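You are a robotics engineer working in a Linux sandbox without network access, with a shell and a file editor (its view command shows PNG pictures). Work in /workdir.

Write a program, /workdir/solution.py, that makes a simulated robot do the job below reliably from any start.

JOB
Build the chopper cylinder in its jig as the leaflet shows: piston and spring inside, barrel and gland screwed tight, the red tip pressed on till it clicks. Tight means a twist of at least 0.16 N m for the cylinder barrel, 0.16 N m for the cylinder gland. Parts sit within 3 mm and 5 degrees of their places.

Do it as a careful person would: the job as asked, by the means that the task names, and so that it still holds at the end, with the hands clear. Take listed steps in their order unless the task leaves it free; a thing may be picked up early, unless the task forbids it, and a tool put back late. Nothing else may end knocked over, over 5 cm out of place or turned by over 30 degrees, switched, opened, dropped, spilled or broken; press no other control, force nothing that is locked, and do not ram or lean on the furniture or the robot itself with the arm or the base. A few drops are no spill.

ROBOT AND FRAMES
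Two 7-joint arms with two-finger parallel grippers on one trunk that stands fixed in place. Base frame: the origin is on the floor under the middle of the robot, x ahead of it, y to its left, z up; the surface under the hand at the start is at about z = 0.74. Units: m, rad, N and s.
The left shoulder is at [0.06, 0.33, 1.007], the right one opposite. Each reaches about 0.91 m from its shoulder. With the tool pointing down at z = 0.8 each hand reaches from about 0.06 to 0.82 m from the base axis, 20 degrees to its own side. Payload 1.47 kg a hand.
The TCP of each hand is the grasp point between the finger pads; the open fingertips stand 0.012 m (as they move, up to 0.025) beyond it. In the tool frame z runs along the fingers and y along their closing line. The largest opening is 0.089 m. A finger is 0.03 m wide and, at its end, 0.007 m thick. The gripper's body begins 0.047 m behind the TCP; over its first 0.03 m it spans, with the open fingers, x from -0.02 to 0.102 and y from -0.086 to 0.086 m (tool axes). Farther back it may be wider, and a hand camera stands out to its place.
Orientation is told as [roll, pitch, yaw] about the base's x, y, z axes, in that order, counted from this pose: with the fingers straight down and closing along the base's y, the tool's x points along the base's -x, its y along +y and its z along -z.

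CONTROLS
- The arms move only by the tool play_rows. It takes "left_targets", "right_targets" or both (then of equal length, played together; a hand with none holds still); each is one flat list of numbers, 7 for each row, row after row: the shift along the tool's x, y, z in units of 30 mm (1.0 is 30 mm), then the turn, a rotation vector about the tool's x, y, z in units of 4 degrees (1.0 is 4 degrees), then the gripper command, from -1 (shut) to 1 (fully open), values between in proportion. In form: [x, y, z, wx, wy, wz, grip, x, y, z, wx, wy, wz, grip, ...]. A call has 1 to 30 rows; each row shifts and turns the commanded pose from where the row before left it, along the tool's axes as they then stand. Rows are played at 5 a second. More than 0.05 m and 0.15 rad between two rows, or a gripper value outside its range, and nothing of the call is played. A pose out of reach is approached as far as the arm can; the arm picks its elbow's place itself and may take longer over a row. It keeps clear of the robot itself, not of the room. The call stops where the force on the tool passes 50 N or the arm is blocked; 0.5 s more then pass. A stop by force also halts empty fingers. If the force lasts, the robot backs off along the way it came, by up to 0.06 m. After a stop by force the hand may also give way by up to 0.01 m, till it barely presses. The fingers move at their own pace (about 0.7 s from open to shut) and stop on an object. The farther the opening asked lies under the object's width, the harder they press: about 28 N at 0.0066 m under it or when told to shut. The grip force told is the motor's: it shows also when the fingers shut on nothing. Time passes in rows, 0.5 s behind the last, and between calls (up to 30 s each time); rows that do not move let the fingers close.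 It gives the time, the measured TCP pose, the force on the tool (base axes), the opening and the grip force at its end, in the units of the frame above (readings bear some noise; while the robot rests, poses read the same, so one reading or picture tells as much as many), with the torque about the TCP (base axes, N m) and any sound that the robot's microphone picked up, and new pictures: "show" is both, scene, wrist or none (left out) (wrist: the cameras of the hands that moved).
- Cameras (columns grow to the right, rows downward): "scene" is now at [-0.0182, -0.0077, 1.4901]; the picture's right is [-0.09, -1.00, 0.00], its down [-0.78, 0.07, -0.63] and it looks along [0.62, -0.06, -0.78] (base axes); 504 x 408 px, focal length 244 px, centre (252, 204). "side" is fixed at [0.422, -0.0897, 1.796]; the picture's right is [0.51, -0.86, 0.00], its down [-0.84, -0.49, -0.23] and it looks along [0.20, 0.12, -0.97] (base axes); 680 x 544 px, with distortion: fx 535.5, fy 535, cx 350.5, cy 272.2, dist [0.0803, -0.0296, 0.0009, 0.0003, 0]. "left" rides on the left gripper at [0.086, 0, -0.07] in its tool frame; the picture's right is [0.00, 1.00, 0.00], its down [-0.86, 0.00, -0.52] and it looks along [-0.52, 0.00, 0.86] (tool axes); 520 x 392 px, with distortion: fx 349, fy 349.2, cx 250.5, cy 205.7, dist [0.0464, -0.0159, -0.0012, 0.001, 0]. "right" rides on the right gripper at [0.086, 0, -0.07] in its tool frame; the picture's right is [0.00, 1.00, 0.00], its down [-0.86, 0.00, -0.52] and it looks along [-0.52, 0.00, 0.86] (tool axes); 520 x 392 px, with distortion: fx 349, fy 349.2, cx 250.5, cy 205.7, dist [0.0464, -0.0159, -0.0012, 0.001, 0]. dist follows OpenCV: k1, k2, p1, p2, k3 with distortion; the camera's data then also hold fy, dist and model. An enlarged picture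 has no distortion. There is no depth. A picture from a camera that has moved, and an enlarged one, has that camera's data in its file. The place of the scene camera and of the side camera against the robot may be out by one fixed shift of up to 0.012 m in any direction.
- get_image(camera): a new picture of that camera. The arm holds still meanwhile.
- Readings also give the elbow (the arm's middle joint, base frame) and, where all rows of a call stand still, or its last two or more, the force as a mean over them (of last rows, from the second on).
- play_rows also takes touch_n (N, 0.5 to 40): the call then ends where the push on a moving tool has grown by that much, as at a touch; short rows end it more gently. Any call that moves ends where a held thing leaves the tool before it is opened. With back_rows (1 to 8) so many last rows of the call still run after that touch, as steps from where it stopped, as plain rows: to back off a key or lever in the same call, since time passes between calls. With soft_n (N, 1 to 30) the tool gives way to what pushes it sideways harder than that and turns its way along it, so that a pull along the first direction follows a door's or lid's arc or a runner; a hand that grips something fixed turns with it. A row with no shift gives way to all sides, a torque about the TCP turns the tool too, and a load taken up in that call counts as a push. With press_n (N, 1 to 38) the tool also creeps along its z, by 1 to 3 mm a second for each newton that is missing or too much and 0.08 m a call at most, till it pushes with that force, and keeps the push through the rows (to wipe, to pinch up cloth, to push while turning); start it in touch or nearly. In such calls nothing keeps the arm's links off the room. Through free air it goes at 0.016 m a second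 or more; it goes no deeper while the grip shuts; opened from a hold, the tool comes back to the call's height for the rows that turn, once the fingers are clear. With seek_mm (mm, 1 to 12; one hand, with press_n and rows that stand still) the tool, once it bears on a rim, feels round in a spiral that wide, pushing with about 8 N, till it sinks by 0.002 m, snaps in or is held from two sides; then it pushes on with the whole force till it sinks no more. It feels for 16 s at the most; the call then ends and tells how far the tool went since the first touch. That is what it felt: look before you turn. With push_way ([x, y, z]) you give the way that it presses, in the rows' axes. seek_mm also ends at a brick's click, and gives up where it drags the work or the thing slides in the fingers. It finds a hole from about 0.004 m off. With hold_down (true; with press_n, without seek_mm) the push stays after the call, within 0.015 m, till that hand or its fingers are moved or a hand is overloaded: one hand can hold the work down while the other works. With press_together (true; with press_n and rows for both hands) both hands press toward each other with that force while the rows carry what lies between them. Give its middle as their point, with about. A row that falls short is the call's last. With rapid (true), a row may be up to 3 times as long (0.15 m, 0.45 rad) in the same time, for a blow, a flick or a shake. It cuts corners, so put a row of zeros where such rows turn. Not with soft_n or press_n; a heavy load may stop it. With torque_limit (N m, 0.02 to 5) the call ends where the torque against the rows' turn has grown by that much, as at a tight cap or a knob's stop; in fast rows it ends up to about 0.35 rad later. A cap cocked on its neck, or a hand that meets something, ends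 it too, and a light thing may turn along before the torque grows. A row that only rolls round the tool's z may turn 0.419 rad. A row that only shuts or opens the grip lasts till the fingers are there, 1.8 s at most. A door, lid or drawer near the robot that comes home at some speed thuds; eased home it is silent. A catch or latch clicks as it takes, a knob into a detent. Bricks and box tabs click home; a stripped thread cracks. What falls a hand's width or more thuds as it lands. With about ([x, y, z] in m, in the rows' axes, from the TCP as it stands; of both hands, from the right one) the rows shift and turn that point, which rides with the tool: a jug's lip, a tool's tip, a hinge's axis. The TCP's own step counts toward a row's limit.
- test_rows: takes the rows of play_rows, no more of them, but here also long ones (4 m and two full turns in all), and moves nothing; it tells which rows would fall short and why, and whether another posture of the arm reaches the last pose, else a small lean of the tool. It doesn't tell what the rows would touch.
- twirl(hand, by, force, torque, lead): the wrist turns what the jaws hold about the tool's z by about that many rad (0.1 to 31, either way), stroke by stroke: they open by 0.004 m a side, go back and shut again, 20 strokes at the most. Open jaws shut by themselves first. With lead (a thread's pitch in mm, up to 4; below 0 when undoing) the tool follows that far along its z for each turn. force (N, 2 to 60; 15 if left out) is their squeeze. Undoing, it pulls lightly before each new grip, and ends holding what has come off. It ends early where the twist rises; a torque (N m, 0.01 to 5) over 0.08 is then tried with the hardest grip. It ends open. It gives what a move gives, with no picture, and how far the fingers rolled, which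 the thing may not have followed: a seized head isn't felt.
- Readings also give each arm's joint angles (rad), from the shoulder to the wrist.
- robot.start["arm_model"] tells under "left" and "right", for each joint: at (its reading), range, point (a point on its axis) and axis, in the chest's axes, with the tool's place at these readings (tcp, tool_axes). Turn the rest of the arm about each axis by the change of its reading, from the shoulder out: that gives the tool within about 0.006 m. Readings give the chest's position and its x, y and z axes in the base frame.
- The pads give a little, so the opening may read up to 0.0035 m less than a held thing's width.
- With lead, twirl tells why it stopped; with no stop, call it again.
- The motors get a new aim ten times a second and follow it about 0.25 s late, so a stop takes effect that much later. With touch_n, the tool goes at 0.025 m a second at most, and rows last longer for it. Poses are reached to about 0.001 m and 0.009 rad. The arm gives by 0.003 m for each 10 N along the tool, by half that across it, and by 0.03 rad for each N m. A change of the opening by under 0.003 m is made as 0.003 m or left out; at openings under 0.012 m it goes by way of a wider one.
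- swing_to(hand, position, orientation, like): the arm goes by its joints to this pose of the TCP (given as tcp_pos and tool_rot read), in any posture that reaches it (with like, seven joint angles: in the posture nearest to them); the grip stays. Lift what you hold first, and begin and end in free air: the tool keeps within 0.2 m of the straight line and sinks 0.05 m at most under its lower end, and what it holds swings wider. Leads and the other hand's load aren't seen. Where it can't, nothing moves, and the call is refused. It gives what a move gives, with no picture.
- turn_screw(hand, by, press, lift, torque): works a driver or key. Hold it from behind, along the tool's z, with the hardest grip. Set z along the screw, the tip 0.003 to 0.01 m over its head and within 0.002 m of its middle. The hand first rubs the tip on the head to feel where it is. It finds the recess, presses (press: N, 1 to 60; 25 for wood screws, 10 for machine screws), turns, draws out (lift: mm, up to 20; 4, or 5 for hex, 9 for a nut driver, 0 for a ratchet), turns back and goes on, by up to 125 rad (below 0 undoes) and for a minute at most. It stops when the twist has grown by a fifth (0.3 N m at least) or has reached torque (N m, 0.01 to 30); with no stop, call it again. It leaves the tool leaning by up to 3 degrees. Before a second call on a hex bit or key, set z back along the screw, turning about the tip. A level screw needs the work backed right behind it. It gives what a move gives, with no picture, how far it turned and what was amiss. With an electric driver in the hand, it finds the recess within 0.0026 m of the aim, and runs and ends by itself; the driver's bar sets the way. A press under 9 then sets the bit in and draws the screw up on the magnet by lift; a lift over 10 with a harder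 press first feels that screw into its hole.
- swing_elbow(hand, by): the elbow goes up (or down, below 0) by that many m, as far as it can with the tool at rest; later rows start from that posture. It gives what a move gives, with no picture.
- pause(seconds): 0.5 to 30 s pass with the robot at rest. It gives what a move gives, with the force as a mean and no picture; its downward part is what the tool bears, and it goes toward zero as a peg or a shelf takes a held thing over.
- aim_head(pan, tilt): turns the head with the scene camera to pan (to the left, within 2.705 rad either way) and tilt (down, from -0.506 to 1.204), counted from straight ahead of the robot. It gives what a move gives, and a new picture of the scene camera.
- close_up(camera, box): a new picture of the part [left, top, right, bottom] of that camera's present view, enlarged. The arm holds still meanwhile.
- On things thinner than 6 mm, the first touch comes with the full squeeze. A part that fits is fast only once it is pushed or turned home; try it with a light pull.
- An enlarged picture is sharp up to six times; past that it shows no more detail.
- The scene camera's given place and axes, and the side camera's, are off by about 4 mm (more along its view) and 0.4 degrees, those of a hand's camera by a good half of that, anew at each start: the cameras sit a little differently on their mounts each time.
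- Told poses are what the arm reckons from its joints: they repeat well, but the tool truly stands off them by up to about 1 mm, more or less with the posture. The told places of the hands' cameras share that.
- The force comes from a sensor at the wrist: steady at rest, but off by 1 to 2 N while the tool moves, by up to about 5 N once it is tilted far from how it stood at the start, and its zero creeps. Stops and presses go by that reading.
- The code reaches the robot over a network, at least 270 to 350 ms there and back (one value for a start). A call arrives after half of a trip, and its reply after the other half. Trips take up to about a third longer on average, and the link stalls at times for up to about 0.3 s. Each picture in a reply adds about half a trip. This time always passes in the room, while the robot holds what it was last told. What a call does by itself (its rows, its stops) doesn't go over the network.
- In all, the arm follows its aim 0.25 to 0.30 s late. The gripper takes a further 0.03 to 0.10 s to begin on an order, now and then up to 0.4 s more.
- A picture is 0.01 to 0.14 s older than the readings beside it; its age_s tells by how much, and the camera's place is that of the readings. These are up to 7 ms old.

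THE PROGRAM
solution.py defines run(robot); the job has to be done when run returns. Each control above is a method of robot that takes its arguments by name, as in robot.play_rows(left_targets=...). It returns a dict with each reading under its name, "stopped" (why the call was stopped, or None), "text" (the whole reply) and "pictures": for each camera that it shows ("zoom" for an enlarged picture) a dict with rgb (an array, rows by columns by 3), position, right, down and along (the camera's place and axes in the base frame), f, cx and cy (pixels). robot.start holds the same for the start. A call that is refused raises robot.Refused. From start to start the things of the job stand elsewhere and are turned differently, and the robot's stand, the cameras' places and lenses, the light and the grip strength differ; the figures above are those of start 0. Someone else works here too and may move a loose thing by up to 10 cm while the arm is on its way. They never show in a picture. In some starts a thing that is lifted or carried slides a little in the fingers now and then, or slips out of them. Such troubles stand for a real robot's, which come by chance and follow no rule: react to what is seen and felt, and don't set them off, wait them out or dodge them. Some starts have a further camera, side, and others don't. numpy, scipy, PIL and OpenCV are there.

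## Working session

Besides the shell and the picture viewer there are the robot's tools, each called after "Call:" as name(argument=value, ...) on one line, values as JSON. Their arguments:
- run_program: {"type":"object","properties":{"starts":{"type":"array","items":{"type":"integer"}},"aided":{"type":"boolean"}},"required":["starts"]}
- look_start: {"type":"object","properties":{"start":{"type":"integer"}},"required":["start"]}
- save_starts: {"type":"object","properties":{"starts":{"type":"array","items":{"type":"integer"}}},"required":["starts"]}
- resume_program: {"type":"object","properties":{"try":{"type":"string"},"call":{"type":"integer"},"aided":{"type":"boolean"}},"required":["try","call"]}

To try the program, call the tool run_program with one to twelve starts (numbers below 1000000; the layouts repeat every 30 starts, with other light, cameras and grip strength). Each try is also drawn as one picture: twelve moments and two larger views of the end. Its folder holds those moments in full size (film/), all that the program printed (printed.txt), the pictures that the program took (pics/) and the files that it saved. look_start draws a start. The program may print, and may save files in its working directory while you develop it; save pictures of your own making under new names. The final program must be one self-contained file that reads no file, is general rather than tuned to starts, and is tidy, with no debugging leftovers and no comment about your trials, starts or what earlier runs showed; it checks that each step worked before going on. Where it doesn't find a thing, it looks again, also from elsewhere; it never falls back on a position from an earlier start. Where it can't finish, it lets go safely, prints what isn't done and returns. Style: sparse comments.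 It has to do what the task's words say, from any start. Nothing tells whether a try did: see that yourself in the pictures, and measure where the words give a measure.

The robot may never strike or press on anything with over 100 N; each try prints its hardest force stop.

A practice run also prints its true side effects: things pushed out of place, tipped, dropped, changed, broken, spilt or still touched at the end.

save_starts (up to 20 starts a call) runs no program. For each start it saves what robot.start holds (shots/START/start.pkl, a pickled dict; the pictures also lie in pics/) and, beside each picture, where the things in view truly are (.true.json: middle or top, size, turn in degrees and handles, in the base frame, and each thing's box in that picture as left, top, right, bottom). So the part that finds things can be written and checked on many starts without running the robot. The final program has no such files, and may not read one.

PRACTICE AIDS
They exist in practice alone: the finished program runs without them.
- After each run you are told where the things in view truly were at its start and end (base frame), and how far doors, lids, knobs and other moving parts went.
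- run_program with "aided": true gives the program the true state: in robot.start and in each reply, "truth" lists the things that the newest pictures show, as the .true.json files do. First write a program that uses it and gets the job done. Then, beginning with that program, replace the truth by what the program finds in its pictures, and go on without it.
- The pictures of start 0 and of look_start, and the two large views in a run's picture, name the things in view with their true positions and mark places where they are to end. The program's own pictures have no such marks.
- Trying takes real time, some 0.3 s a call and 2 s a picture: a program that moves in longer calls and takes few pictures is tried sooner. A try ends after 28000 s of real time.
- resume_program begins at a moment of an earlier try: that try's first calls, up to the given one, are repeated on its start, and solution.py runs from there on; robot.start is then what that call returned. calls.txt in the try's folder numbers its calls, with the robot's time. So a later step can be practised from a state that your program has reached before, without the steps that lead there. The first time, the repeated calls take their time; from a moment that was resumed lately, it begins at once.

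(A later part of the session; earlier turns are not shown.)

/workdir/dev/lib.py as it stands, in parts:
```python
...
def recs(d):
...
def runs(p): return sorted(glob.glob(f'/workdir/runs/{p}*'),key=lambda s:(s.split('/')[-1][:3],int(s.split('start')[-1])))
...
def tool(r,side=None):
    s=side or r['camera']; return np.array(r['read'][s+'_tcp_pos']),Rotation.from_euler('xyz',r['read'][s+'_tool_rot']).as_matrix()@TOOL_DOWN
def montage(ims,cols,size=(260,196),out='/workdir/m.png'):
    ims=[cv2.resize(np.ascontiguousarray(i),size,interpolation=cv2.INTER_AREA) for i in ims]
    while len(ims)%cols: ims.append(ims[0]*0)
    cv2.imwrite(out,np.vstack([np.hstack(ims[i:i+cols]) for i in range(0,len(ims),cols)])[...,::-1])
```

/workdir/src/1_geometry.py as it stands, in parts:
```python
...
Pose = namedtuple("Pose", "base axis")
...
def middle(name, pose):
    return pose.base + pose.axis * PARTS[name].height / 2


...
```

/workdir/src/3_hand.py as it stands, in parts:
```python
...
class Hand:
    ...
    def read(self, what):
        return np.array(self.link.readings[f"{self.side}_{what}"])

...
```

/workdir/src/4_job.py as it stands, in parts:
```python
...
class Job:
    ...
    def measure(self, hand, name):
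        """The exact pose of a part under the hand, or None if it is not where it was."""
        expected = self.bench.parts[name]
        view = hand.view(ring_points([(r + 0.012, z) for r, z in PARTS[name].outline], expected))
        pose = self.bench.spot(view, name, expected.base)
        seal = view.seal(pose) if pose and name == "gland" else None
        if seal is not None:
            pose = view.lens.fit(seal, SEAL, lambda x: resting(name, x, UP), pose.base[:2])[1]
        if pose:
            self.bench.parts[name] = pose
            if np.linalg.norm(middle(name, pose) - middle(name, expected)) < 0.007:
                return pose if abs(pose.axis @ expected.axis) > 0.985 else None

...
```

```bash
cd /workdir/dev; cat > y1.py <<'E'
exec(open('lib.py').read())
for d in runs('014')+runs('015'):
    for r in recs(d):
        if 'barrel' in r['tag'] and 'barrel' in r['T']:
            t=r['T']['barrel']; print(r['run'],r['n'],r['tag'],r['wide'],t['centre'],t['tilt'],t['yaw'], r['rgb'].shape)
E
python3 y1.py | head -150; python3 -c "
import json,glob
print(open(glob.glob('/workdir/shots/7/pics/*scene*true.json')[0]).read()[:2500])"
```

```text
014_start0 36 look right barrel True [0.494, 0.024, 0.76] 90 -179.0 (392, 520, 3)
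014_start0 37 look right barrel False [0.494, 0.024, 0.76] 90 -179.0 (392, 520, 3)
014_start0 42 inhand right barrel gripped False [0.494, 0.023, 0.76] 90 91.0 (392, 520, 3)
014_start0 44 inhand right barrel lifted False [0.44, 0.022, 0.879] 90 117.0 (392, 520, 3)
014_start0 46 inhand right barrel carried False [0.441, 0.0, 0.896] 1 -29.0 (392, 520, 3)
014_start0 52 look right barrel True [0.44, 0.0, 0.775] 0 -29.0 (392, 520, 3)
014_start0 53 look right barrel False [0.44, 0.0, 0.775] 0 -29.0 (392, 520, 3)
014_start0 58 inhand right barrel gripped False [0.44, -0.001, 0.775] 0 -30.0 (392, 520, 3)
014_start0 60 inhand right barrel lifted False [0.454, -0.001, 0.894] 0 -30.0 (392, 520, 3)
014_start0 62 inhand right barrel carried False [0.633, 0.043, 0.895] 0 -104.0 (392, 520, 3)
014_start1 37 look left barrel True [0.721, 0.212, 0.76] 90 -52.0 (392, 520, 3)
014_start1 38 look left barrel False [0.721, 0.212, 0.76] 90 -52.0 (392, 520, 3)
014_start1 46 look left barrel True [0.775, 0.279, 0.76] 90 -40.0 (392, 520, 3)
014_start1 47 look left barrel False [0.775, 0.279, 0.76] 90 -40.0 (392, 520, 3)
014_start1 49 look left barrel True [0.775, 0.279, 0.76] 90 -40.0 (392, 520, 3)
014_start1 50 look left barrel False [0.775, 0.279, 0.76] 90 -40.0 (392, 520, 3)
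014_start1 58 inhand left barrel gripped False [0.775, 0.278, 0.76] 90 -39.0 (392, 520, 3)
014_start1 60 inhand left barrel lifted False [0.742, 0.239, 0.88] 90 -40.0 (392, 520, 3)
014_start1 62 inhand left barrel carried False [0.522, -0.041, 0.894] 3 4.0 (392, 520, 3)
014_start1 69 look right barrel True [0.52, -0.042, 0.775] 0 4.0 (392, 520, 3)
014_start1 70 look right barrel False [0.52, -0.042, 0.775] 0 4.0 (392, 520, 3)
014_start1 76 inhand right barrel gripped False [0.52, -0.042, 0.775] 0 4.0 (392, 520, 3)
014_start1 78 inhand right barrel lifted False [0.509, -0.053, 0.896] 0 4.0 (392, 520, 3)
014_start1 80 inhand right barrel carried False [0.624, 0.096, 0.895] 0 -11.0 (392, 520, 3)
014_start2 37 look left barrel True [0.57, -0.005, 0.76] 90 168.0 (392, 520, 3)
014_start2 38 look left barrel False [0.57, -0.005, 0.76] 90 168.0 (392, 520, 3)
014_start2 46 inhand left barrel gripped False [0.57, -0.006, 0.76] 90 74.0 (392, 520, 3)
014_start2 48 inhand left barrel lifted False [0.519, 0.005, 0.88] 90 10.0 (392, 520, 3)
014_start2 50 inhand left barrel carried False [0.48, 0.04, 0.892] 0 45.0 (392, 520, 3)
014_start2 57 look right barrel True [0.48, 0.04, 0.775] 0 45.0 (392, 520, 3)
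014_start2 58 look right barrel False [0.48, 0.04, 0.775] 0 45.0 (392, 520, 3)
014_start2 66 inhand right barrel gripped False [0.48, 0.04, 0.775] 0 45.0 (392, 520, 3)
014_start2 68 inhand right barrel lifted False [0.479, 0.04, 0.895] 0 45.0 (392, 520, 3)
014_start2 70 inhand right barrel carried False [0.681, -0.051, 0.895] 0 15.0 (392, 520, 3)
014_start3 37 look left barrel True [0.76, 0.175, 0.76] 90 -171.0 (392, 520, 3)
014_start3 38 look left barrel False [0.76, 0.175, 0.76] 90 -171.0 (392, 520, 3)
014_start3 45 inhand left barrel gripped False [0.76, 0.175, 0.76] 90 99.0 (392, 520, 3)
014_start3 47 inhand left barrel lifted False [0.722, 0.17, 0.88] 90 99.0 (392, 520, 3)
014_start3 50 inhand left barrel carried False [0.441, 0.001, 0.895] 6 32.0 (392, 520, 3)
014_start3 56 look left barrel True [0.444, 0.002, 0.775] 0 32.0 (392, 520, 3)
014_start3 57 look left barrel False [0.444, 0.002, 0.775] 0 32.0 (392, 520, 3)
014_start3 63 inhand left barrel gripped False [0.444, 0.002, 0.775] 0 32.0 (392, 520, 3)
014_start3 65 inhand left barrel lifted False [0.443, 0.002, 0.895] 0 32.0 (392, 520, 3)
014_start3 67 inhand left barrel carried False [0.629, 0.147, 0.896] 0 62.0 (392, 520, 3)
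015_start4 37 look left barrel True [0.426, 0.122, 0.76] 90 47.0 (392, 520, 3)
015_start4 40 measure left barrel False [0.426, 0.122, 0.76] 90 47.0 (392, 520, 3)
015_start4 43 inhand left barrel gripped False [0.426, 0.122, 0.76] 90 -43.0 (392, 520, 3)
015_start4 45 inhand left barrel lifted False [0.463, 0.161, 0.88] 90 -41.0 (392, 520, 3)
015_start4 47 inhand left barrel carried False [0.48, 0.0, 0.895] 0 -120.0 (392, 520, 3)
015_start4 53 look left barrel True [0.48, 0.0, 0.775] 0 -119.0 (392, 520, 3)
015_start4 56 measure left barrel False [0.48, 0.0, 0.775] 0 -119.0 (392, 520, 3)
015_start4 59 inhand left barrel gripped False [0.48, 0.0, 0.775] 0 -119.0 (392, 520, 3)
015_start4 61 inhand left barrel lifted False [0.48, -0.002, 0.894] 0 -119.0 (392, 520, 3)
015_start4 63 inhand left barrel carried False [0.63, 0.05, 0.896] 0 -89.0 (392, 520, 3)
015_start5 38 look left barrel True [0.549, 0.328, 0.76] 90 -54.0 (392, 520, 3)
015_start5 41 measure left barrel False [0.549, 0.328, 0.76] 90 -54.0 (392, 520, 3)
015_start5 44 inhand left barrel gripped False [0.549, 0.328, 0.76] 90 -13.0 (392, 520, 3)
015_start5 46 inhand left barrel lifted False [0.581, 0.284, 0.88] 89 109.0 (392, 520, 3)
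015_start5 48 inhand left barrel carried False [0.48, 0.04, 0.894] 0 45.0 (392, 520, 3)
015_start5 54 look left barrel True [0.482, 0.042, 0.775] 0 40.0 (392, 520, 3)
015_start5 57 measure left barrel False [0.482, 0.042, 0.775] 0 40.0 (392, 520, 3)
015_start5 60 inhand left barrel gripped False [0.482, 0.042, 0.775] 0 40.0 (392, 520, 3)
015_start5 62 inhand left barrel lifted False [0.484, 0.041, 0.895] 0 40.0 (392, 520, 3)
015_start5 64 inhand left barrel carried False [0.68, 0.099, 0.895] 0 55.0 (392, 520, 3)
015_start6 37 look left barrel True [0.519, 0.01, 0.76] 90 8.0 (392, 520, 3)
015_start7 36 look right barrel True [0.582, 0.095, 0.76] 90 59.0 (392, 520, 3)
015_start7 39 measure right barrel False [0.582, 0.095, 0.76] 90 59.0 (392, 520, 3)
015_start7 42 inhand right barrel gripped False [0.581, 0.096, 0.76] 90 -38.0 (392, 520, 3)
015_start7 44 inhand right barrel lifted False [0.546, 0.037, 0.88] 90 154.0 (392, 520, 3)
015_start7 47 inhand right barrel carried False [0.52, 0.04, 0.894] 180 -135.0 (392, 520, 3)
015_start7 54 look left barrel True [0.52, 0.041, 0.775] 180 -135.0 (392, 520, 3)
015_start7 57 measure left barrel False [0.52, 0.041, 0.775] 180 -135.0 (392, 520, 3)
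015_start7 60 inhand left barrel gripped False [0.52, 0.041, 0.775] 180 -135.0 (392, 520, 3)
015_start7 62 inhand left barrel lifted False [0.518, 0.041, 0.895] 179 -135.0 (392, 520, 3)
015_start7 64 inhand left barrel carried False [0.68, 0.1, 0.895] 180 -90.0 (392, 520, 3)
015_start8 38 look left barrel True [0.558, 0.193, 0.76] 90 -142.0 (392, 520, 3)
015_start8 41 measure left barrel False [0.617, 0.193, 0.76] 90 106.0 (392, 520, 3)
015_start8 43 look left barrel True [0.617, 0.193, 0.76] 90 106.0 (392, 520, 3)
015_start8 51 look right barrel True [0.617, 0.193, 0.76] 90 106.0 (392, 520, 3)
015_start8 54 measure right barrel False [0.617, 0.193, 0.76] 90 106.0 (392, 520, 3)
015_start8 57 inhand right barrel gripped False [0.617, 0.192, 0.76] 90 106.0 (392, 520, 3)
015_start8 59 inhand right barrel lifted False [0.565, 0.178, 0.881] 90 106.0 (392, 520, 3)
015_start8 61 inhand right barrel carried False [0.52, 0.12, 0.893] 1 -52.0 (392, 520, 3)
015_start8 68 look left barrel True [0.52, 0.12, 0.775] 0 -52.0 (392, 520, 3)
015_start8 71 measure left barrel False [0.52, 0.12, 0.775] 0 -52.0 (392, 520, 3)
015_start8 74 inhand left barrel gripped False [0.521, 0.12, 0.775] 0 -51.0 (392, 520, 3)
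015_start8 76 inhand left barrel lifted False [0.519, 0.119, 0.894] 1 -51.0 (392, 520, 3)
015_start8 78 inhand left barrel carried False [0.63, -0.001, 0.895] 0 -22.0 (392, 520, 3)
015_start9 40 look left barrel True [0.688, 0.19, 0.76] 90 -114.0 (392, 520, 3)
015_start9 43 measure left barrel False [0.688, 0.19, 0.76] 90 -114.0 (392, 520, 3)
015_start9 46 inhand left barrel gripped False [0.688, 0.19, 0.76] 90 -23.0 (392, 520, 3)
015_start9 48 inhand left barrel lifted False [0.709, 0.239, 0.878] 90 -17.0 (392, 520, 3)
015_start9 51 inhand left barrel carried False [0.481, -0.038, 0.895] 180 -120.0 (392, 520, 3)
015_start9 57 look left barrel True [0.481, -0.039, 0.775] 180 -120.0 (392, 520, 3)
015_start9 60 measure left barrel False [0.481, -0.039, 0.775] 180 -120.0 (392, 520, 3)
015_start9 63 inhand left barrel gripped False [0.48, -0.038, 0.775] 180 -120.0 (392, 520, 3)
015_start9 65 inhand left barrel lifted False [0.48, -0.039, 0.896] 180 -119.0 (392, 520, 3)
015_start9 67 inhand left barrel carried False [0.63, 0.05, 0.895] 180 -120.0 (392, 520, 3)
015_start20 36 look right barrel True [0.692, -0.164, 0.76] 90 24.0 (392, 520, 3)
015_start20 39 measure right barrel False [0.692, -0.164, 0.76] 90 24.0 (392, 520, 3)
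015_start20 42 inhand right barrel gripped False [0.691, -0.164, 0.76] 90 -25.0 (392, 520, 3)
015_start20 44 inhand right barrel lifted False [0.691, -0.163, 0.88] 90 1.0 (392, 520, 3)
015_start20 46 inhand right barrel carried False [0.48, 0.0, 0.9] 25 -45.0 (392, 520, 3)
015_start20 52 look right barrel True [0.491, -0.01, 0.775] 0 -45.0 (392, 520, 3)
015_start20 55 measure right barrel False [0.491, -0.01, 0.775] 0 -45.0 (392, 520, 3)
015_start20 58 inhand right barrel gripped False [0.491, -0.011, 0.775] 0 -45.0 (392, 520, 3)
015_start20 60 inhand right barrel lifted False [0.506, -0.016, 0.894] 0 -45.0 (392, 520, 3)
015_start20 62 inhand right barrel carried False [0.677, -0.008, 0.895] 1 -135.0 (392, 520, 3)
015_start21 36 look right barrel True [0.576, 0.165, 0.76] 90 -176.0 (392, 520, 3)
015_start21 39 measure right barrel False [0.576, 0.165, 0.76] 90 -176.0 (392, 520, 3)
015_start21 42 inhand right barrel gripped False [0.577, 0.164, 0.76] 90 -88.0 (392, 520, 3)
015_start21 44 inhand right barrel lifted False [0.523, 0.161, 0.88] 90 -91.0 (392, 520, 3)
015_start21 50 look right barrel True [0.409, -0.146, 0.76] 90 78.0 (392, 520, 3)
015_start21 58 look right barrel True [0.409, -0.146, 0.76] 90 78.0 (392, 520, 3)
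015_start21 61 measure right barrel False [0.409, -0.146, 0.76] 90 78.0 (392, 520, 3)
015_start21 64 inhand right barrel gripped False [0.409, -0.146, 0.76] 90 78.0 (392, 520, 3)
015_start21 66 inhand right barrel lifted False [0.476, -0.16, 0.879] 90 81.0 (392, 520, 3)
015_start21 69 inhand right barrel carried False [0.52, 0.041, 0.894] 180 54.0 (392, 520, 3)
015_start21 75 look right barrel True [0.521, 0.041, 0.775] 180 54.0 (392, 520, 3)
015_start21 78 measure right barrel False [0.521, 0.041, 0.775] 180 54.0 (392, 520, 3)
015_start21 81 inhand right barrel gripped False [0.52, 0.041, 0.775] 180 54.0 (392, 520, 3)
015_start21 83 inhand right barrel lifted False [0.501, 0.019, 0.895] 180 54.0 (392, 520, 3)
015_start21 85 inhand right barrel carried False [0.718, -0.057, 0.895] 180 39.0 (392, 520, 3)
{"time_s": 0.0, "things": [{"name": "piston with rod", "centre": [0.654, 0.331, 0.792], "size": [0.031, 0.031, 0.104], "yaw": 171.0, "tilt": 0, "foot_top_z": [0.74, 0.844], "box": [203, 187, 211, 204]}, {"name": "return spring", "centre": [0.673, 0.218, 0.758], "size": [0.028, 0.028, 0.036], "yaw": -173.0, "tilt": 0, "foot_top_z": [0.74, 0.776], "box": [226, 195, 232, 203]}, {"name": "cylinder barrel", "centre": [0.582, 0.095, 0.76], "size": [0.04, 0.04, 0.07], "yaw": 59.0, "tilt": 90, "foot_top_z": [0.74, 0.78], "box": [242, 207, 258, 221]}, {"name": "cylinder gland", "centre": [0.708, -0.186, 0.753], "size": [0.044, 0.044, 0.026], "yaw": 172.0, "tilt": 0, "foot_top_z": [0.74, 0.765], "box": [303, 197, 312, 205]}, {"name": "rod tip", "centre": [0.719, -0.029, 0.749], "size": [0.022, 0.022, 0.018], "yaw": -180.0, "tilt": 0, "foot_top_z": [0.74, 0.758]}, {"name": "cylinder foot", "centre": [0.674, 0.1, 0.768], "size": [0.054, 0.067, 0.032], "yaw": -90.0, "tilt": 0, "foot_top_z":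 [0.752, 0.784], "box": [246, 194, 257, 206]}]}
```

```bash
cd /workdir/dev; ls ../runs/003_start0/pics; cat > y2.py <<'E'
exec(open('lib.py').read())
ims=[]
for d in runs('014')+runs('015'):
    got=0
    for r in recs(d):
        if 'barrel' in r['tag'] and 'barrel' in r['T'] and not r['wide'] and r['tag'].startswith(('look','measure')):
            t=r['T']['barrel']
            if t['tilt'] in (0,180):
                im=r['rgb'].copy(); cv2.putText(im,f"{r['run']} tilt {t['tilt']}",(5,25),0,0.8,(255,255,0),2); ims.append(im)
montage(ims,4,(390,294))
E
python3 y2.py
```

```text
000_left.json
000_left.png
000_right.json
000_right.png
000_scene.json
000_scene.png
000_side.json
000_side.png
001_zoom.json
001_zoom.png
```

View /workdir/m.png

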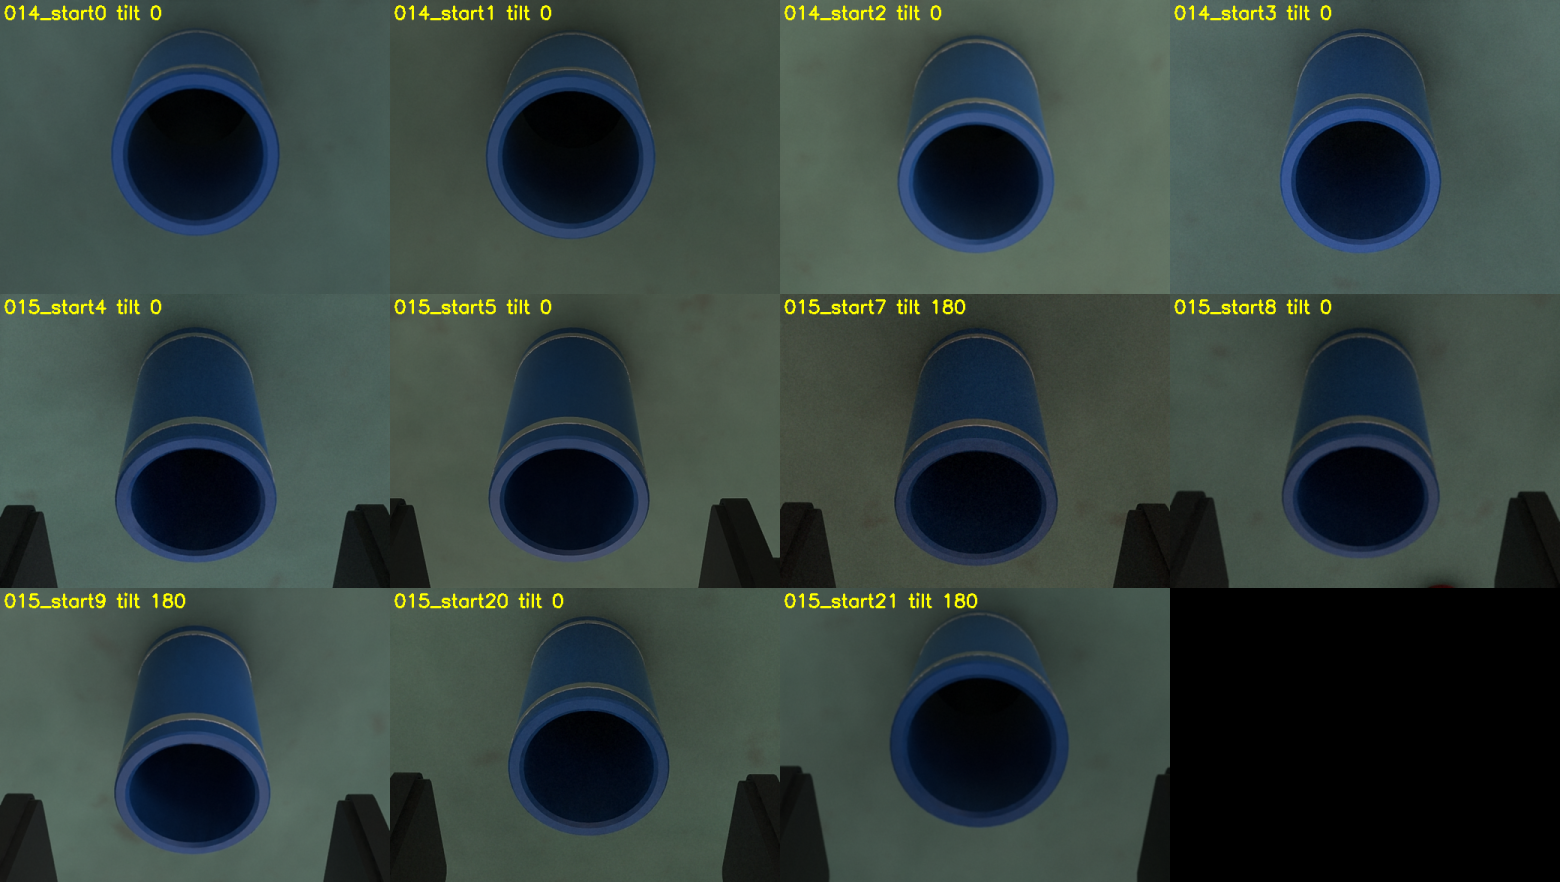

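View /workdir/runs/003_start0/pics/001_zoom.png

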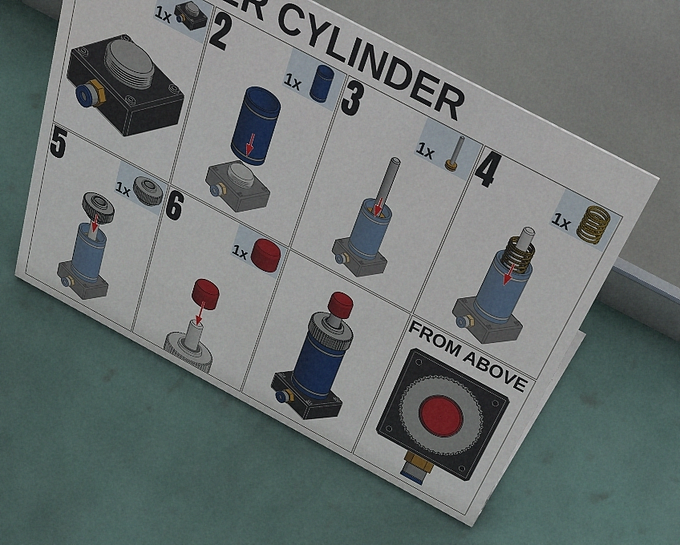

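```bash
cd /workdir; grep -n -A45 '^> insert' runs/015_start7/log.txt | sed -n '48,130p' | cut -c1-210; echo ------; cat > /tmp/a.py <<'E'
import re,glob
for d in sorted(glob.glob('/workdir/runs/015*')):
    L=open(d+'/log.txt').read().split('\n')
    idx=[i for i,l in enumerate(L) if l.startswith('> screw barrel')]
    if idx:
        print(d); print('\n'.join(x[:200] for x in L[idx[0]-8:idx[0]]))
E
python3 /tmp/a.py
```

```text
113-< choose_sweep barrel (0.3s) left [-135.  150.    0.] q [ 0.36  0.73 -0.    1.14 -0.    1.27  1.14]
114-      [71] 133.9 swing l n=0  p=[0.6804, 0.099, 0.9155] F=[-0.5, -0.2, 0.4] Tz=0.0 w=0.054 
115-      [72] 134.9 play_ l n=1  p=[0.6803, 0.099, 0.9151] F=[-0.4, -0.1, -0.1] Tz=0.0 w=0.054 
116-      [73] 138.8 play_ l n=3 {'touch_n': 5} p=[0.6791, 0.1001, 0.8442] F=[-0.5, -0.1, 0.0] Tz=0.0 w=0.054 
117-      [74] 141.0 play_ l n=1  p=[0.6791, 0.0999, 0.8447] F=[-0.5, -0.2, 0.1] Tz=0.0 w=0.04 
118-      [75] 145.8 play_ l n=20 {'torque_limit': 0.1} p=[0.6799, 0.0995, 0.8443] F=[-0.5, 0.2, -0.1] Tz=0.01 w=0.04 
119-      [76] 147.1 play_ l n=1  p=[0.6798, 0.0995, 0.8449] F=[-0.3, 0.0, 0.1] Tz=0.01 w=0.054 
120-      [77] 151.9 play_ l n=20  p=[0.6793, 0.1, 0.8441] F=[-0.4, -0.1, 0.2] Tz=-0.01 w=0.054 
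121-      [78] 153.2 play_ l n=1  p=[0.6796, 0.1003, 0.8443] F=[-0.6, 0.1, 0.0] Tz=0.0 w=0.0396 
122-      [79] 158.0 play_ l n=20 {'torque_limit': 0.1} p=[0.6799, 0.0998, 0.8445] F=[-0.4, -0.1, 0.1] Tz=0.01 w=0.0396 
123-      [80] 159.2 play_ l n=1  p=[0.6802, 0.0996, 0.845] F=[-0.3, -0.1, -0.1] Tz=0.0 w=0.054 
124-      [81] 164.1 play_ l n=20  p=[0.6795, 0.0994, 0.8444] F=[-0.3, 0.0, -0.2] Tz=0.0 w=0.054 
125-      [82] 165.8 play_ l n=1  p=[0.6795, 0.0997, 0.8444] F=[-0.4, -0.1, -0.1] Tz=0.0 w=0.0396 
126-      [83] 170.7 play_ l n=20 {'torque_limit': 0.1} p=[0.6799, 0.0995, 0.8444] F=[-0.4, -0.1, 0.0] Tz=0.0 w=0.0396 
127-      [84] 172.0 play_ l n=1  p=[0.6802, 0.0992, 0.8446] F=[-0.4, -0.2, 0.2] Tz=0.0 w=0.054 
128-      [85] 176.8 play_ l n=20  p=[0.6797, 0.0998, 0.8436] F=[-0.8, -0.1, 0.0] Tz=-0.01 w=0.054 
129-      [86] 178.8 play_ l n=1  p=[0.68, 0.0999, 0.845] F=[-0.5, -0.1, -0.2] Tz=0.0 w=0.04 
130-      [87] 183.6 play_ l n=20 {'torque_limit': 0.1} p=[0.6796, 0.0996, 0.8447] F=[-0.5, -0.3, -0.2] Tz=0.01 w=0.04 
131-      [88] 184.8 play_ l n=1  p=[0.6796, 0.0996, 0.8447] F=[-0.4, -0.1, -0.2] Tz=0.0 w=0.054 
132-      [89] 189.7 play_ l n=20  p=[0.6797, 0.0991, 0.8442] F=[-0.3, -0.1, 0.2] Tz=-0.01 w=0.054 
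133-      [90] 191.5 play_ l n=1  p=[0.6797, 0.0994, 0.8439] F=[-0.3, -0.1, -0.1] Tz=0.0 w=0.0396 
134-      [91] 196.6 play_ l n=20 {'torque_limit': 0.1} p=[0.6798, 0.0995, 0.8443] F=[-0.1, 0.0, -0.3] Tz=0.0 w=0.0396 
135-      [92] 197.8 play_ l n=1  p=[0.68, 0.0995, 0.845] F=[-0.1, -0.1, 0.0] Tz=0.0 w=0.054 
136-      [93] 202.7 play_ l n=20  p=[0.6799, 0.1004, 0.8441] F=[-0.5, 0.0, 0.0] Tz=0.0 w=0.054 
137-      [94] 204.7 play_ l n=1  p=[0.6799, 0.0999, 0.8442] F=[-0.4, 0.0, 0.2] Tz=0.0 w=0.0396 
138-      [95] 210.1 play_ l n=20 {'torque_limit': 0.1} p=[0.6798, 0.0994, 0.8444] F=[-0.7, -0.3, -0.4] Tz=-0.01 w=0.0396 
139-      [96] 211.3 play_ l n=1  p=[0.6799, 0.0998, 0.8451] F=[-0.7, -0.2, 0.0] Tz=0.0 w=0.054 
140-      [97] 216.2 play_ l n=20  p=[0.6789, 0.0989, 0.8442] F=[-0.4, 0.2, -0.1] Tz=-0.01 w=0.054 
141-      [98] 218.2 play_ l n=1  p=[0.6794, 0.0992, 0.8444] F=[-0.2, -0.2, -0.2] Tz=0.0 w=0.04 
142-      [99] 223.1 play_ l n=20 {'torque_limit': 0.1} p=[0.6798, 0.0993, 0.8441] F=[-0.5, 0.3, -0.3] Tz=-0.01 w=0.04 
143-      [100] 224.4 play_ l n=1  p=[0.68, 0.0994, 0.8441] F=[-0.5, 0.0, -0.3] Tz=0.0 w=0.054 
144-      [101] 229.2 play_ l n=20  p=[0.68, 0.0998, 0.845] F=[-0.6, 0.1, -0.2] Tz=0.0 w=0.054 
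145-      [102] 231.0 play_ l n=1  p=[0.68, 0.0998, 0.845] F=[-0.5, 0.1, 0.0] Tz=0.0 w=0.0396 
------
/workdir/runs/015_start20
  inhand carried barrel true [0.677, -0.008, 0.895] tilt 1 yaw -135.0 err_mm [-0.7  0.2  0. ] axis [-0. -0.  1.]
      [63] 114.2 play_ r n=2 {'touch_n': 5} p=[0.6771, -0.0028, 0.8739] F=[0.6, -0.2, 0.1] Tz=0.01 w=0.0394 
      [64] 116.1 play_ r n=5 {'touch_n': 3} p=[0.6781, -0.003, 0.865] F=[0.5, -0.2, -0.1] Tz=0.02 w=0.0394 
      [65] 117.8 play_ r n=4 {'touch_n': 3} p=[0.678, -0.0013, 0.8573] F=[0.6, -0.1, -0.2] Tz=0.02 w=0.0394 
      [66] 120.3 play_ r n=7 {'touch_n': 3} p=[0.6779, -0.0024, 0.8486] F=[1.1, 1.0, 0.4] Tz=0.0 w=0.0394 stopped in row 7 (right hand): the force on the tool changed by as much as was asked; the comm
      [67] 121.5 play_ r n=1  p=[0.6778, -0.0024, 0.8486] F=[0.6, -0.3, 0.4] Tz=0.02 w=0.0541 
      [68] 124.4 play_ r n=9  p=[0.676, -0.0107, 0.9304] F=[0.5, -0.5, 0.5] Tz=0.01 w=0.0541 
< insert right (0.1s) True
/workdir/runs/015_start21
  inhand carried barrel true [0.718, -0.057, 0.895] tilt 180 yaw 39.0 err_mm [-1.2 -0.6 -0.3] axis [-0. -0.  1.]
      [86] 161.1 play_ r n=2 {'touch_n': 5} p=[0.7288, -0.0533, 0.8757] F=[0.3, 0.2, -0.8] Tz=-0.01 w=0.0396 
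      [87] 163.0 play_ r n=5 {'touch_n': 3} p=[0.7266, -0.0534, 0.867] F=[0.0, 0.2, -0.6] Tz=-0.01 w=0.0396 
      [88] 164.8 play_ r n=4 {'touch_n': 3} p=[0.7276, -0.0524, 0.859] F=[0.1, 0.2, -0.8] Tz=-0.01 w=0.0396 
      [89] 167.1 play_ r n=7 {'touch_n': 3} p=[0.7271, -0.0526, 0.8468] F=[0.1, 0.3, -0.8] Tz=-0.01 w=0.0396 
      [90] 168.7 play_ r n=1  p=[0.7273, -0.0526, 0.847] F=[0.0, 0.6, 0.3] Tz=-0.03 w=0.0536 
      [91] 171.3 play_ r n=9  p=[0.7145, -0.0599, 0.9309] F=[0.3, 0.6, 0.1] Tz=-0.03 w=0.0536 
< insert right (0.1s) True
/workdir/runs/015_start4
  inhand carried barrel true [0.63, 0.05, 0.896] tilt 0 yaw -89.0 err_mm [ 0.4  0.2 -1.9] axis [-0.  0.  1.]
      [64] 113.5 play_ l n=2 {'touch_n': 5} p=[0.6296, 0.0498, 0.8725] F=[-0.2, -0.1, -0.3] Tz=0.01 w=0.0397 
      [65] 115.4 play_ l n=5 {'touch_n': 3} p=[0.63, 0.0495, 0.8629] F=[-0.3, -0.1, -0.8] Tz=0.0 w=0.0397 
      [66] 117.0 play_ l n=4 {'touch_n': 3} p=[0.6297, 0.0499, 0.8564] F=[-0.1, 0.1, -0.6] Tz=0.01 w=0.0397 
      [67] 119.4 play_ l n=7 {'touch_n': 3} p=[0.6304, 0.0496, 0.8465] F=[0.0, 0.5, 0.7] Tz=0.01 w=0.0397 stopped in row 7 (left hand): the force on the tool changed by as much as was asked; the comma
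      [68] 120.6 play_ l n=1  p=[0.6304, 0.0495, 0.8465] F=[-0.1, 0.1, 0.5] Tz=0.01 w=0.054 
      [69] 123.3 play_ l n=9  p=[0.6293, 0.0499, 0.9282] F=[0.0, 0.2, 0.0] Tz=-0.01 w=0.054 
< insert left (0.1s) True
/workdir/runs/015_start5
  inhand carried barrel true [0.68, 0.099, 0.895] tilt 0 yaw 55.0 err_mm [-0.   0.8 -0.1] axis [-0.  0.  1.]
      [65] 119.2 play_ l n=2 {'touch_n': 5} p=[0.6801, 0.0993, 0.8725] F=[0.2, 0.0, -0.5] Tz=-0.01 w=0.0397 
      [66] 121.1 play_ l n=5 {'touch_n': 3} p=[0.6803, 0.0988, 0.8623] F=[0.1, 0.1, -0.7] Tz=-0.01 w=0.0397 
      [67] 122.8 play_ l n=4 {'touch_n': 3} p=[0.6806, 0.0986, 0.856] F=[0.0, 0.2, -0.6] Tz=-0.01 w=0.0397 
      [68] 125.2 play_ l n=7 {'touch_n': 3} p=[0.6799, 0.0991, 0.8468] F=[-0.1, 0.5, 0.3] Tz=-0.02 w=0.0397 stopped in row 7 (left hand): the force on the tool changed by as much as was asked; the com
      [69] 126.5 play_ l n=1  p=[0.68, 0.099, 0.8468] F=[0.0, 0.0, 0.1] Tz=-0.02 w=0.0539 
      [70] 129.1 play_ l n=9  p=[0.6801, 0.0991, 0.9281] F=[0.2, 0.2, 0.1] Tz=-0.01 w=0.0539 
< insert left (0.1s) True
/workdir/runs/015_start7
  inhand carried barrel true [0.68, 0.1, 0.895] tilt 180 yaw -90.0 err_mm [ 0.1  0.2 -0.1] axis [-0. -0.  1.]
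      [65] 122.7 play_ l n=2 {'touch_n': 5} p=[0.6794, 0.0995, 0.8718] F=[-0.6, -0.1, -0.6] Tz=0.0 w=0.04 
      [66] 124.6 play_ l n=5 {'touch_n': 3} p=[0.68, 0.0994, 0.863] F=[-0.2, 0.2, -0.7] Tz=0.0 w=0.04 
      [67] 126.4 play_ l n=4 {'touch_n': 3} p=[0.6803, 0.0992, 0.8561] F=[-0.6, 0.0, -0.8] Tz=0.01 w=0.04 
      [68] 128.6 play_ l n=7 {'touch_n': 3} p=[0.6805, 0.0998, 0.843] F=[-0.5, 0.0, -0.5] Tz=0.01 w=0.04 
      [69] 129.9 play_ l n=1  p=[0.6806, 0.0997, 0.8434] F=[-0.5, 0.0, 0.4] Tz=0.01 w=0.054 
      [70] 132.5 play_ l n=9  p=[0.6801, 0.1002, 0.9277] F=[-0.3, 0.3, -0.1] Tz=0.0 w=0.054 
< insert left (0.1s) True
/workdir/runs/015_start8
  inhand carried barrel true [0.63, -0.001, 0.895] tilt 0 yaw -22.0 err_mm [0.  0.8 0.1] axis [ 0. -0.  1.]
      [79] 154.2 play_ l n=2 {'touch_n': 5} p=[0.6298, -0.0007, 0.8722] F=[-0.5, -0.3, -0.8] Tz=0.0 w=0.0395 
      [80] 156.2 play_ l n=5 {'touch_n': 3} p=[0.6298, -0.0008, 0.8638] F=[-0.4, 0.0, -1.0] Tz=0.0 w=0.0395 
      [81] 157.9 play_ l n=4 {'touch_n': 3} p=[0.6301, -0.001, 0.8569] F=[-0.3, -0.4, -0.7] Tz=-0.01 w=0.0395 
      [82] 160.1 play_ l n=7 {'touch_n': 3} p=[0.6297, -0.0007, 0.848] F=[0.4, 0.2, -0.3] Tz=0.0 w=0.0395 stopped in row 7 (left hand): the force on the tool changed by as much as was asked; the comma
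      [83] 161.5 play_ l n=1  p=[0.6297, -0.0008, 0.8481] F=[-0.4, -0.2, 0.0] Tz=0.0 w=0.0536 
      [84] 164.3 play_ l n=9  p=[0.6294, -0.0004, 0.9285] F=[0.1, -0.3, -0.4] Tz=-0.01 w=0.0536 
< insert left (0.1s) True
/workdir/runs/015_start9
  inhand carried barrel true [0.63, 0.05, 0.895] tilt 180 yaw -120.0 err_mm [ 0.5 -0.9  0.3] axis [0. 0. 1.]
      [68] 128.6 play_ l n=2 {'touch_n': 5} p=[0.6289, 0.0497, 0.8704] F=[0.0, 0.0, -0.9] Tz=-0.01 w=0.0397 
      [69] 130.5 play_ l n=5 {'touch_n': 3} p=[0.6306, 0.0496, 0.8623] F=[0.4, 0.2, -0.9] Tz=0.0 w=0.0397 
      [70] 132.2 play_ l n=4 {'touch_n': 3} p=[0.6297, 0.0487, 0.8565] F=[0.0, 0.1, -0.9] Tz=0.0 w=0.0397 
      [71] 134.7 play_ l n=8 {'touch_n': 3} p=[0.6301, 0.0489, 0.8415] F=[0.0, 0.0, -0.9] Tz=0.0 w=0.0397 
      [72] 136.0 play_ l n=1  p=[0.6303, 0.0488, 0.842] F=[-0.2, 0.2, -0.1] Tz=0.01 w=0.0539 
      [73] 138.7 play_ l n=9  p=[0.6297, 0.0493, 0.9274] F=[-0.1, 0.1, -0.4] Tz=-0.01 w=0.0539 
< insert left (0.1s) True
```

```bash
cd /workdir/dev; cat > y3.py <<'E'
exec(open('lib.py').read())
ims=[]
for d in runs('015'):
    for r in recs(d):
        if 'barrel' in r['tag'] and 'barrel' in r['T'] and not r['wide'] and r['tag'].startswith(('measure',)):
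            t=r['T']['barrel']
            if t['tilt'] in (0,180):
                im=r['rgb'][20:230,150:370].astype(float); im=(im/np.percentile(im,99.5)*255).clip(0,255).astype(np.uint8); im=cv2.resize(im,(520,496),interpolation=cv2.INTER_CUBIC); cv2.putText(im,f"{r['run']} tilt {t['tilt']}",(5,25),0,0.8,(255,255,0),2); ims.append(im)
montage(ims,4,(420,400))
E
python3 y3.py
```

```text
(no output)
```

View /workdir/m.png

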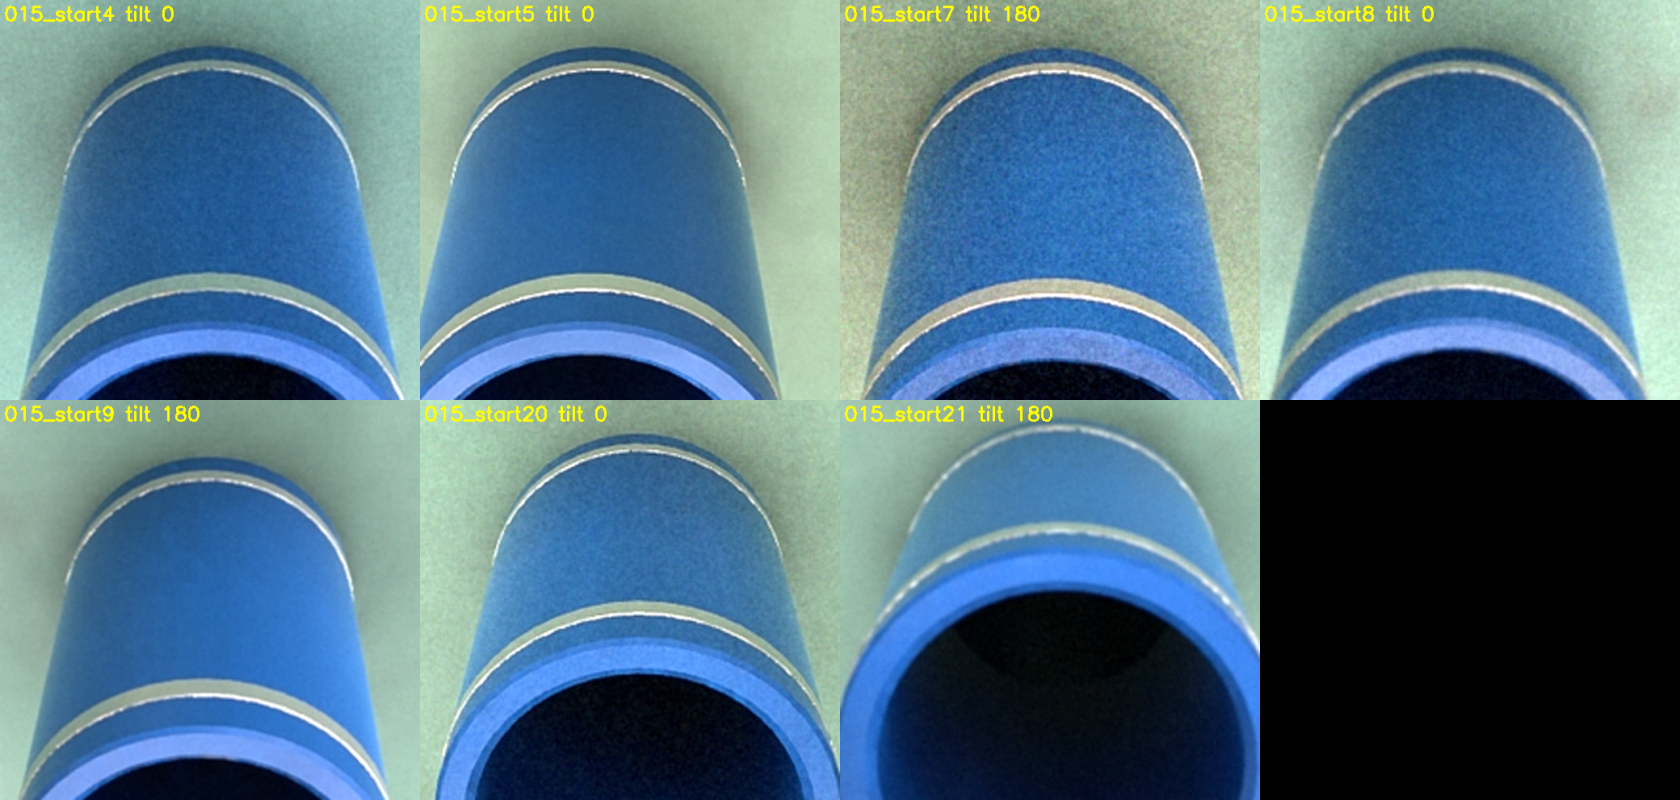

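```bash
cd /workdir/dev; cat > y4.py <<'E'
exec(open('lib.py').read())
ims=[]
for d in runs('014')+runs('015'):
    last={}
    for r in recs(d):
        if r['tag'].startswith('inhand'):
            _,side,name,when=r['tag'].split()
            if name not in r['T']: print(r['run'],r['tag'],'no truth'); continue
            p,R=tool(r); t=r['T'][name]; held=Pose(*r['held'][side][1])
            e=((np.array(t['centre'])-p)@R-middle(name,held))*1000
            if when=='gripped': last[name]=e
            else:
                de=e-last[name]; tl=np.degrees(np.arccos(abs((R@held.axis)[2])))
                if np.abs(de).max()>1.6 or abs(min(t['tilt'],180-t['tilt'])-tl)>2.5: print(r['run'],r['n'],r['tag'],'slide',de,'total',e,'tilt',t['tilt'],'expected',tl.round())
            if d.endswith(('start4','start3')) and when!='lifted':
                im=r['rgb'].copy(); cv2.putText(im,f"{r['run'][4:]} {name} {when}",(5,25),0,0.8,(255,255,0),2); ims.append(im)
montage(ims,6,(300,226))
E
python3 y4.py
```

```text
014_start0 132 inhand left piston carried slide [-1.74  0.92 -0.19] total [-3.04  0.97 -0.19] tilt 0 expected 0.0
014_start1 62 inhand left barrel carried slide [0.48 0.2  2.48] total [ 0.26 -0.09  2.57] tilt 3 expected 0.0
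014_start1 257 inhand left tip carried slide [0.09 0.17 1.83] total [-0.57  0.85  1.75] tilt 0 expected 0.0
015_start4 63 inhand left barrel carried slide [-0.33 -0.47 -1.9 ] total [ 0.02 -0.47 -1.9 ] tilt 0 expected 0.0
015_start4 161 inhand right gland lifted slide [-0.16 -0.53 -2.14] total [-2.11 -0.8  -1.91] tilt 0 expected 0.0
015_start4 164 inhand right gland carried slide [-1.56  1.79  0.48] total [-3.51  1.53  0.71] tilt 0 expected 0.0
015_start8 59 inhand right barrel lifted slide [-1.64  0.35 -1.59] total [-2.56  0.14 -1.18] tilt 90 expected 90.0
015_start8 192 inhand right gland carried slide [-0.01  0.3   1.7 ] total [0.24 0.04 1.45] tilt 0 expected 0.0/workdir/dev/y4.py:13: RuntimeWarning: invalid value encountered in arccos
  de=e-last[name]; tl=np.degrees(np.arccos(abs((R@held.axis)[2])))
```

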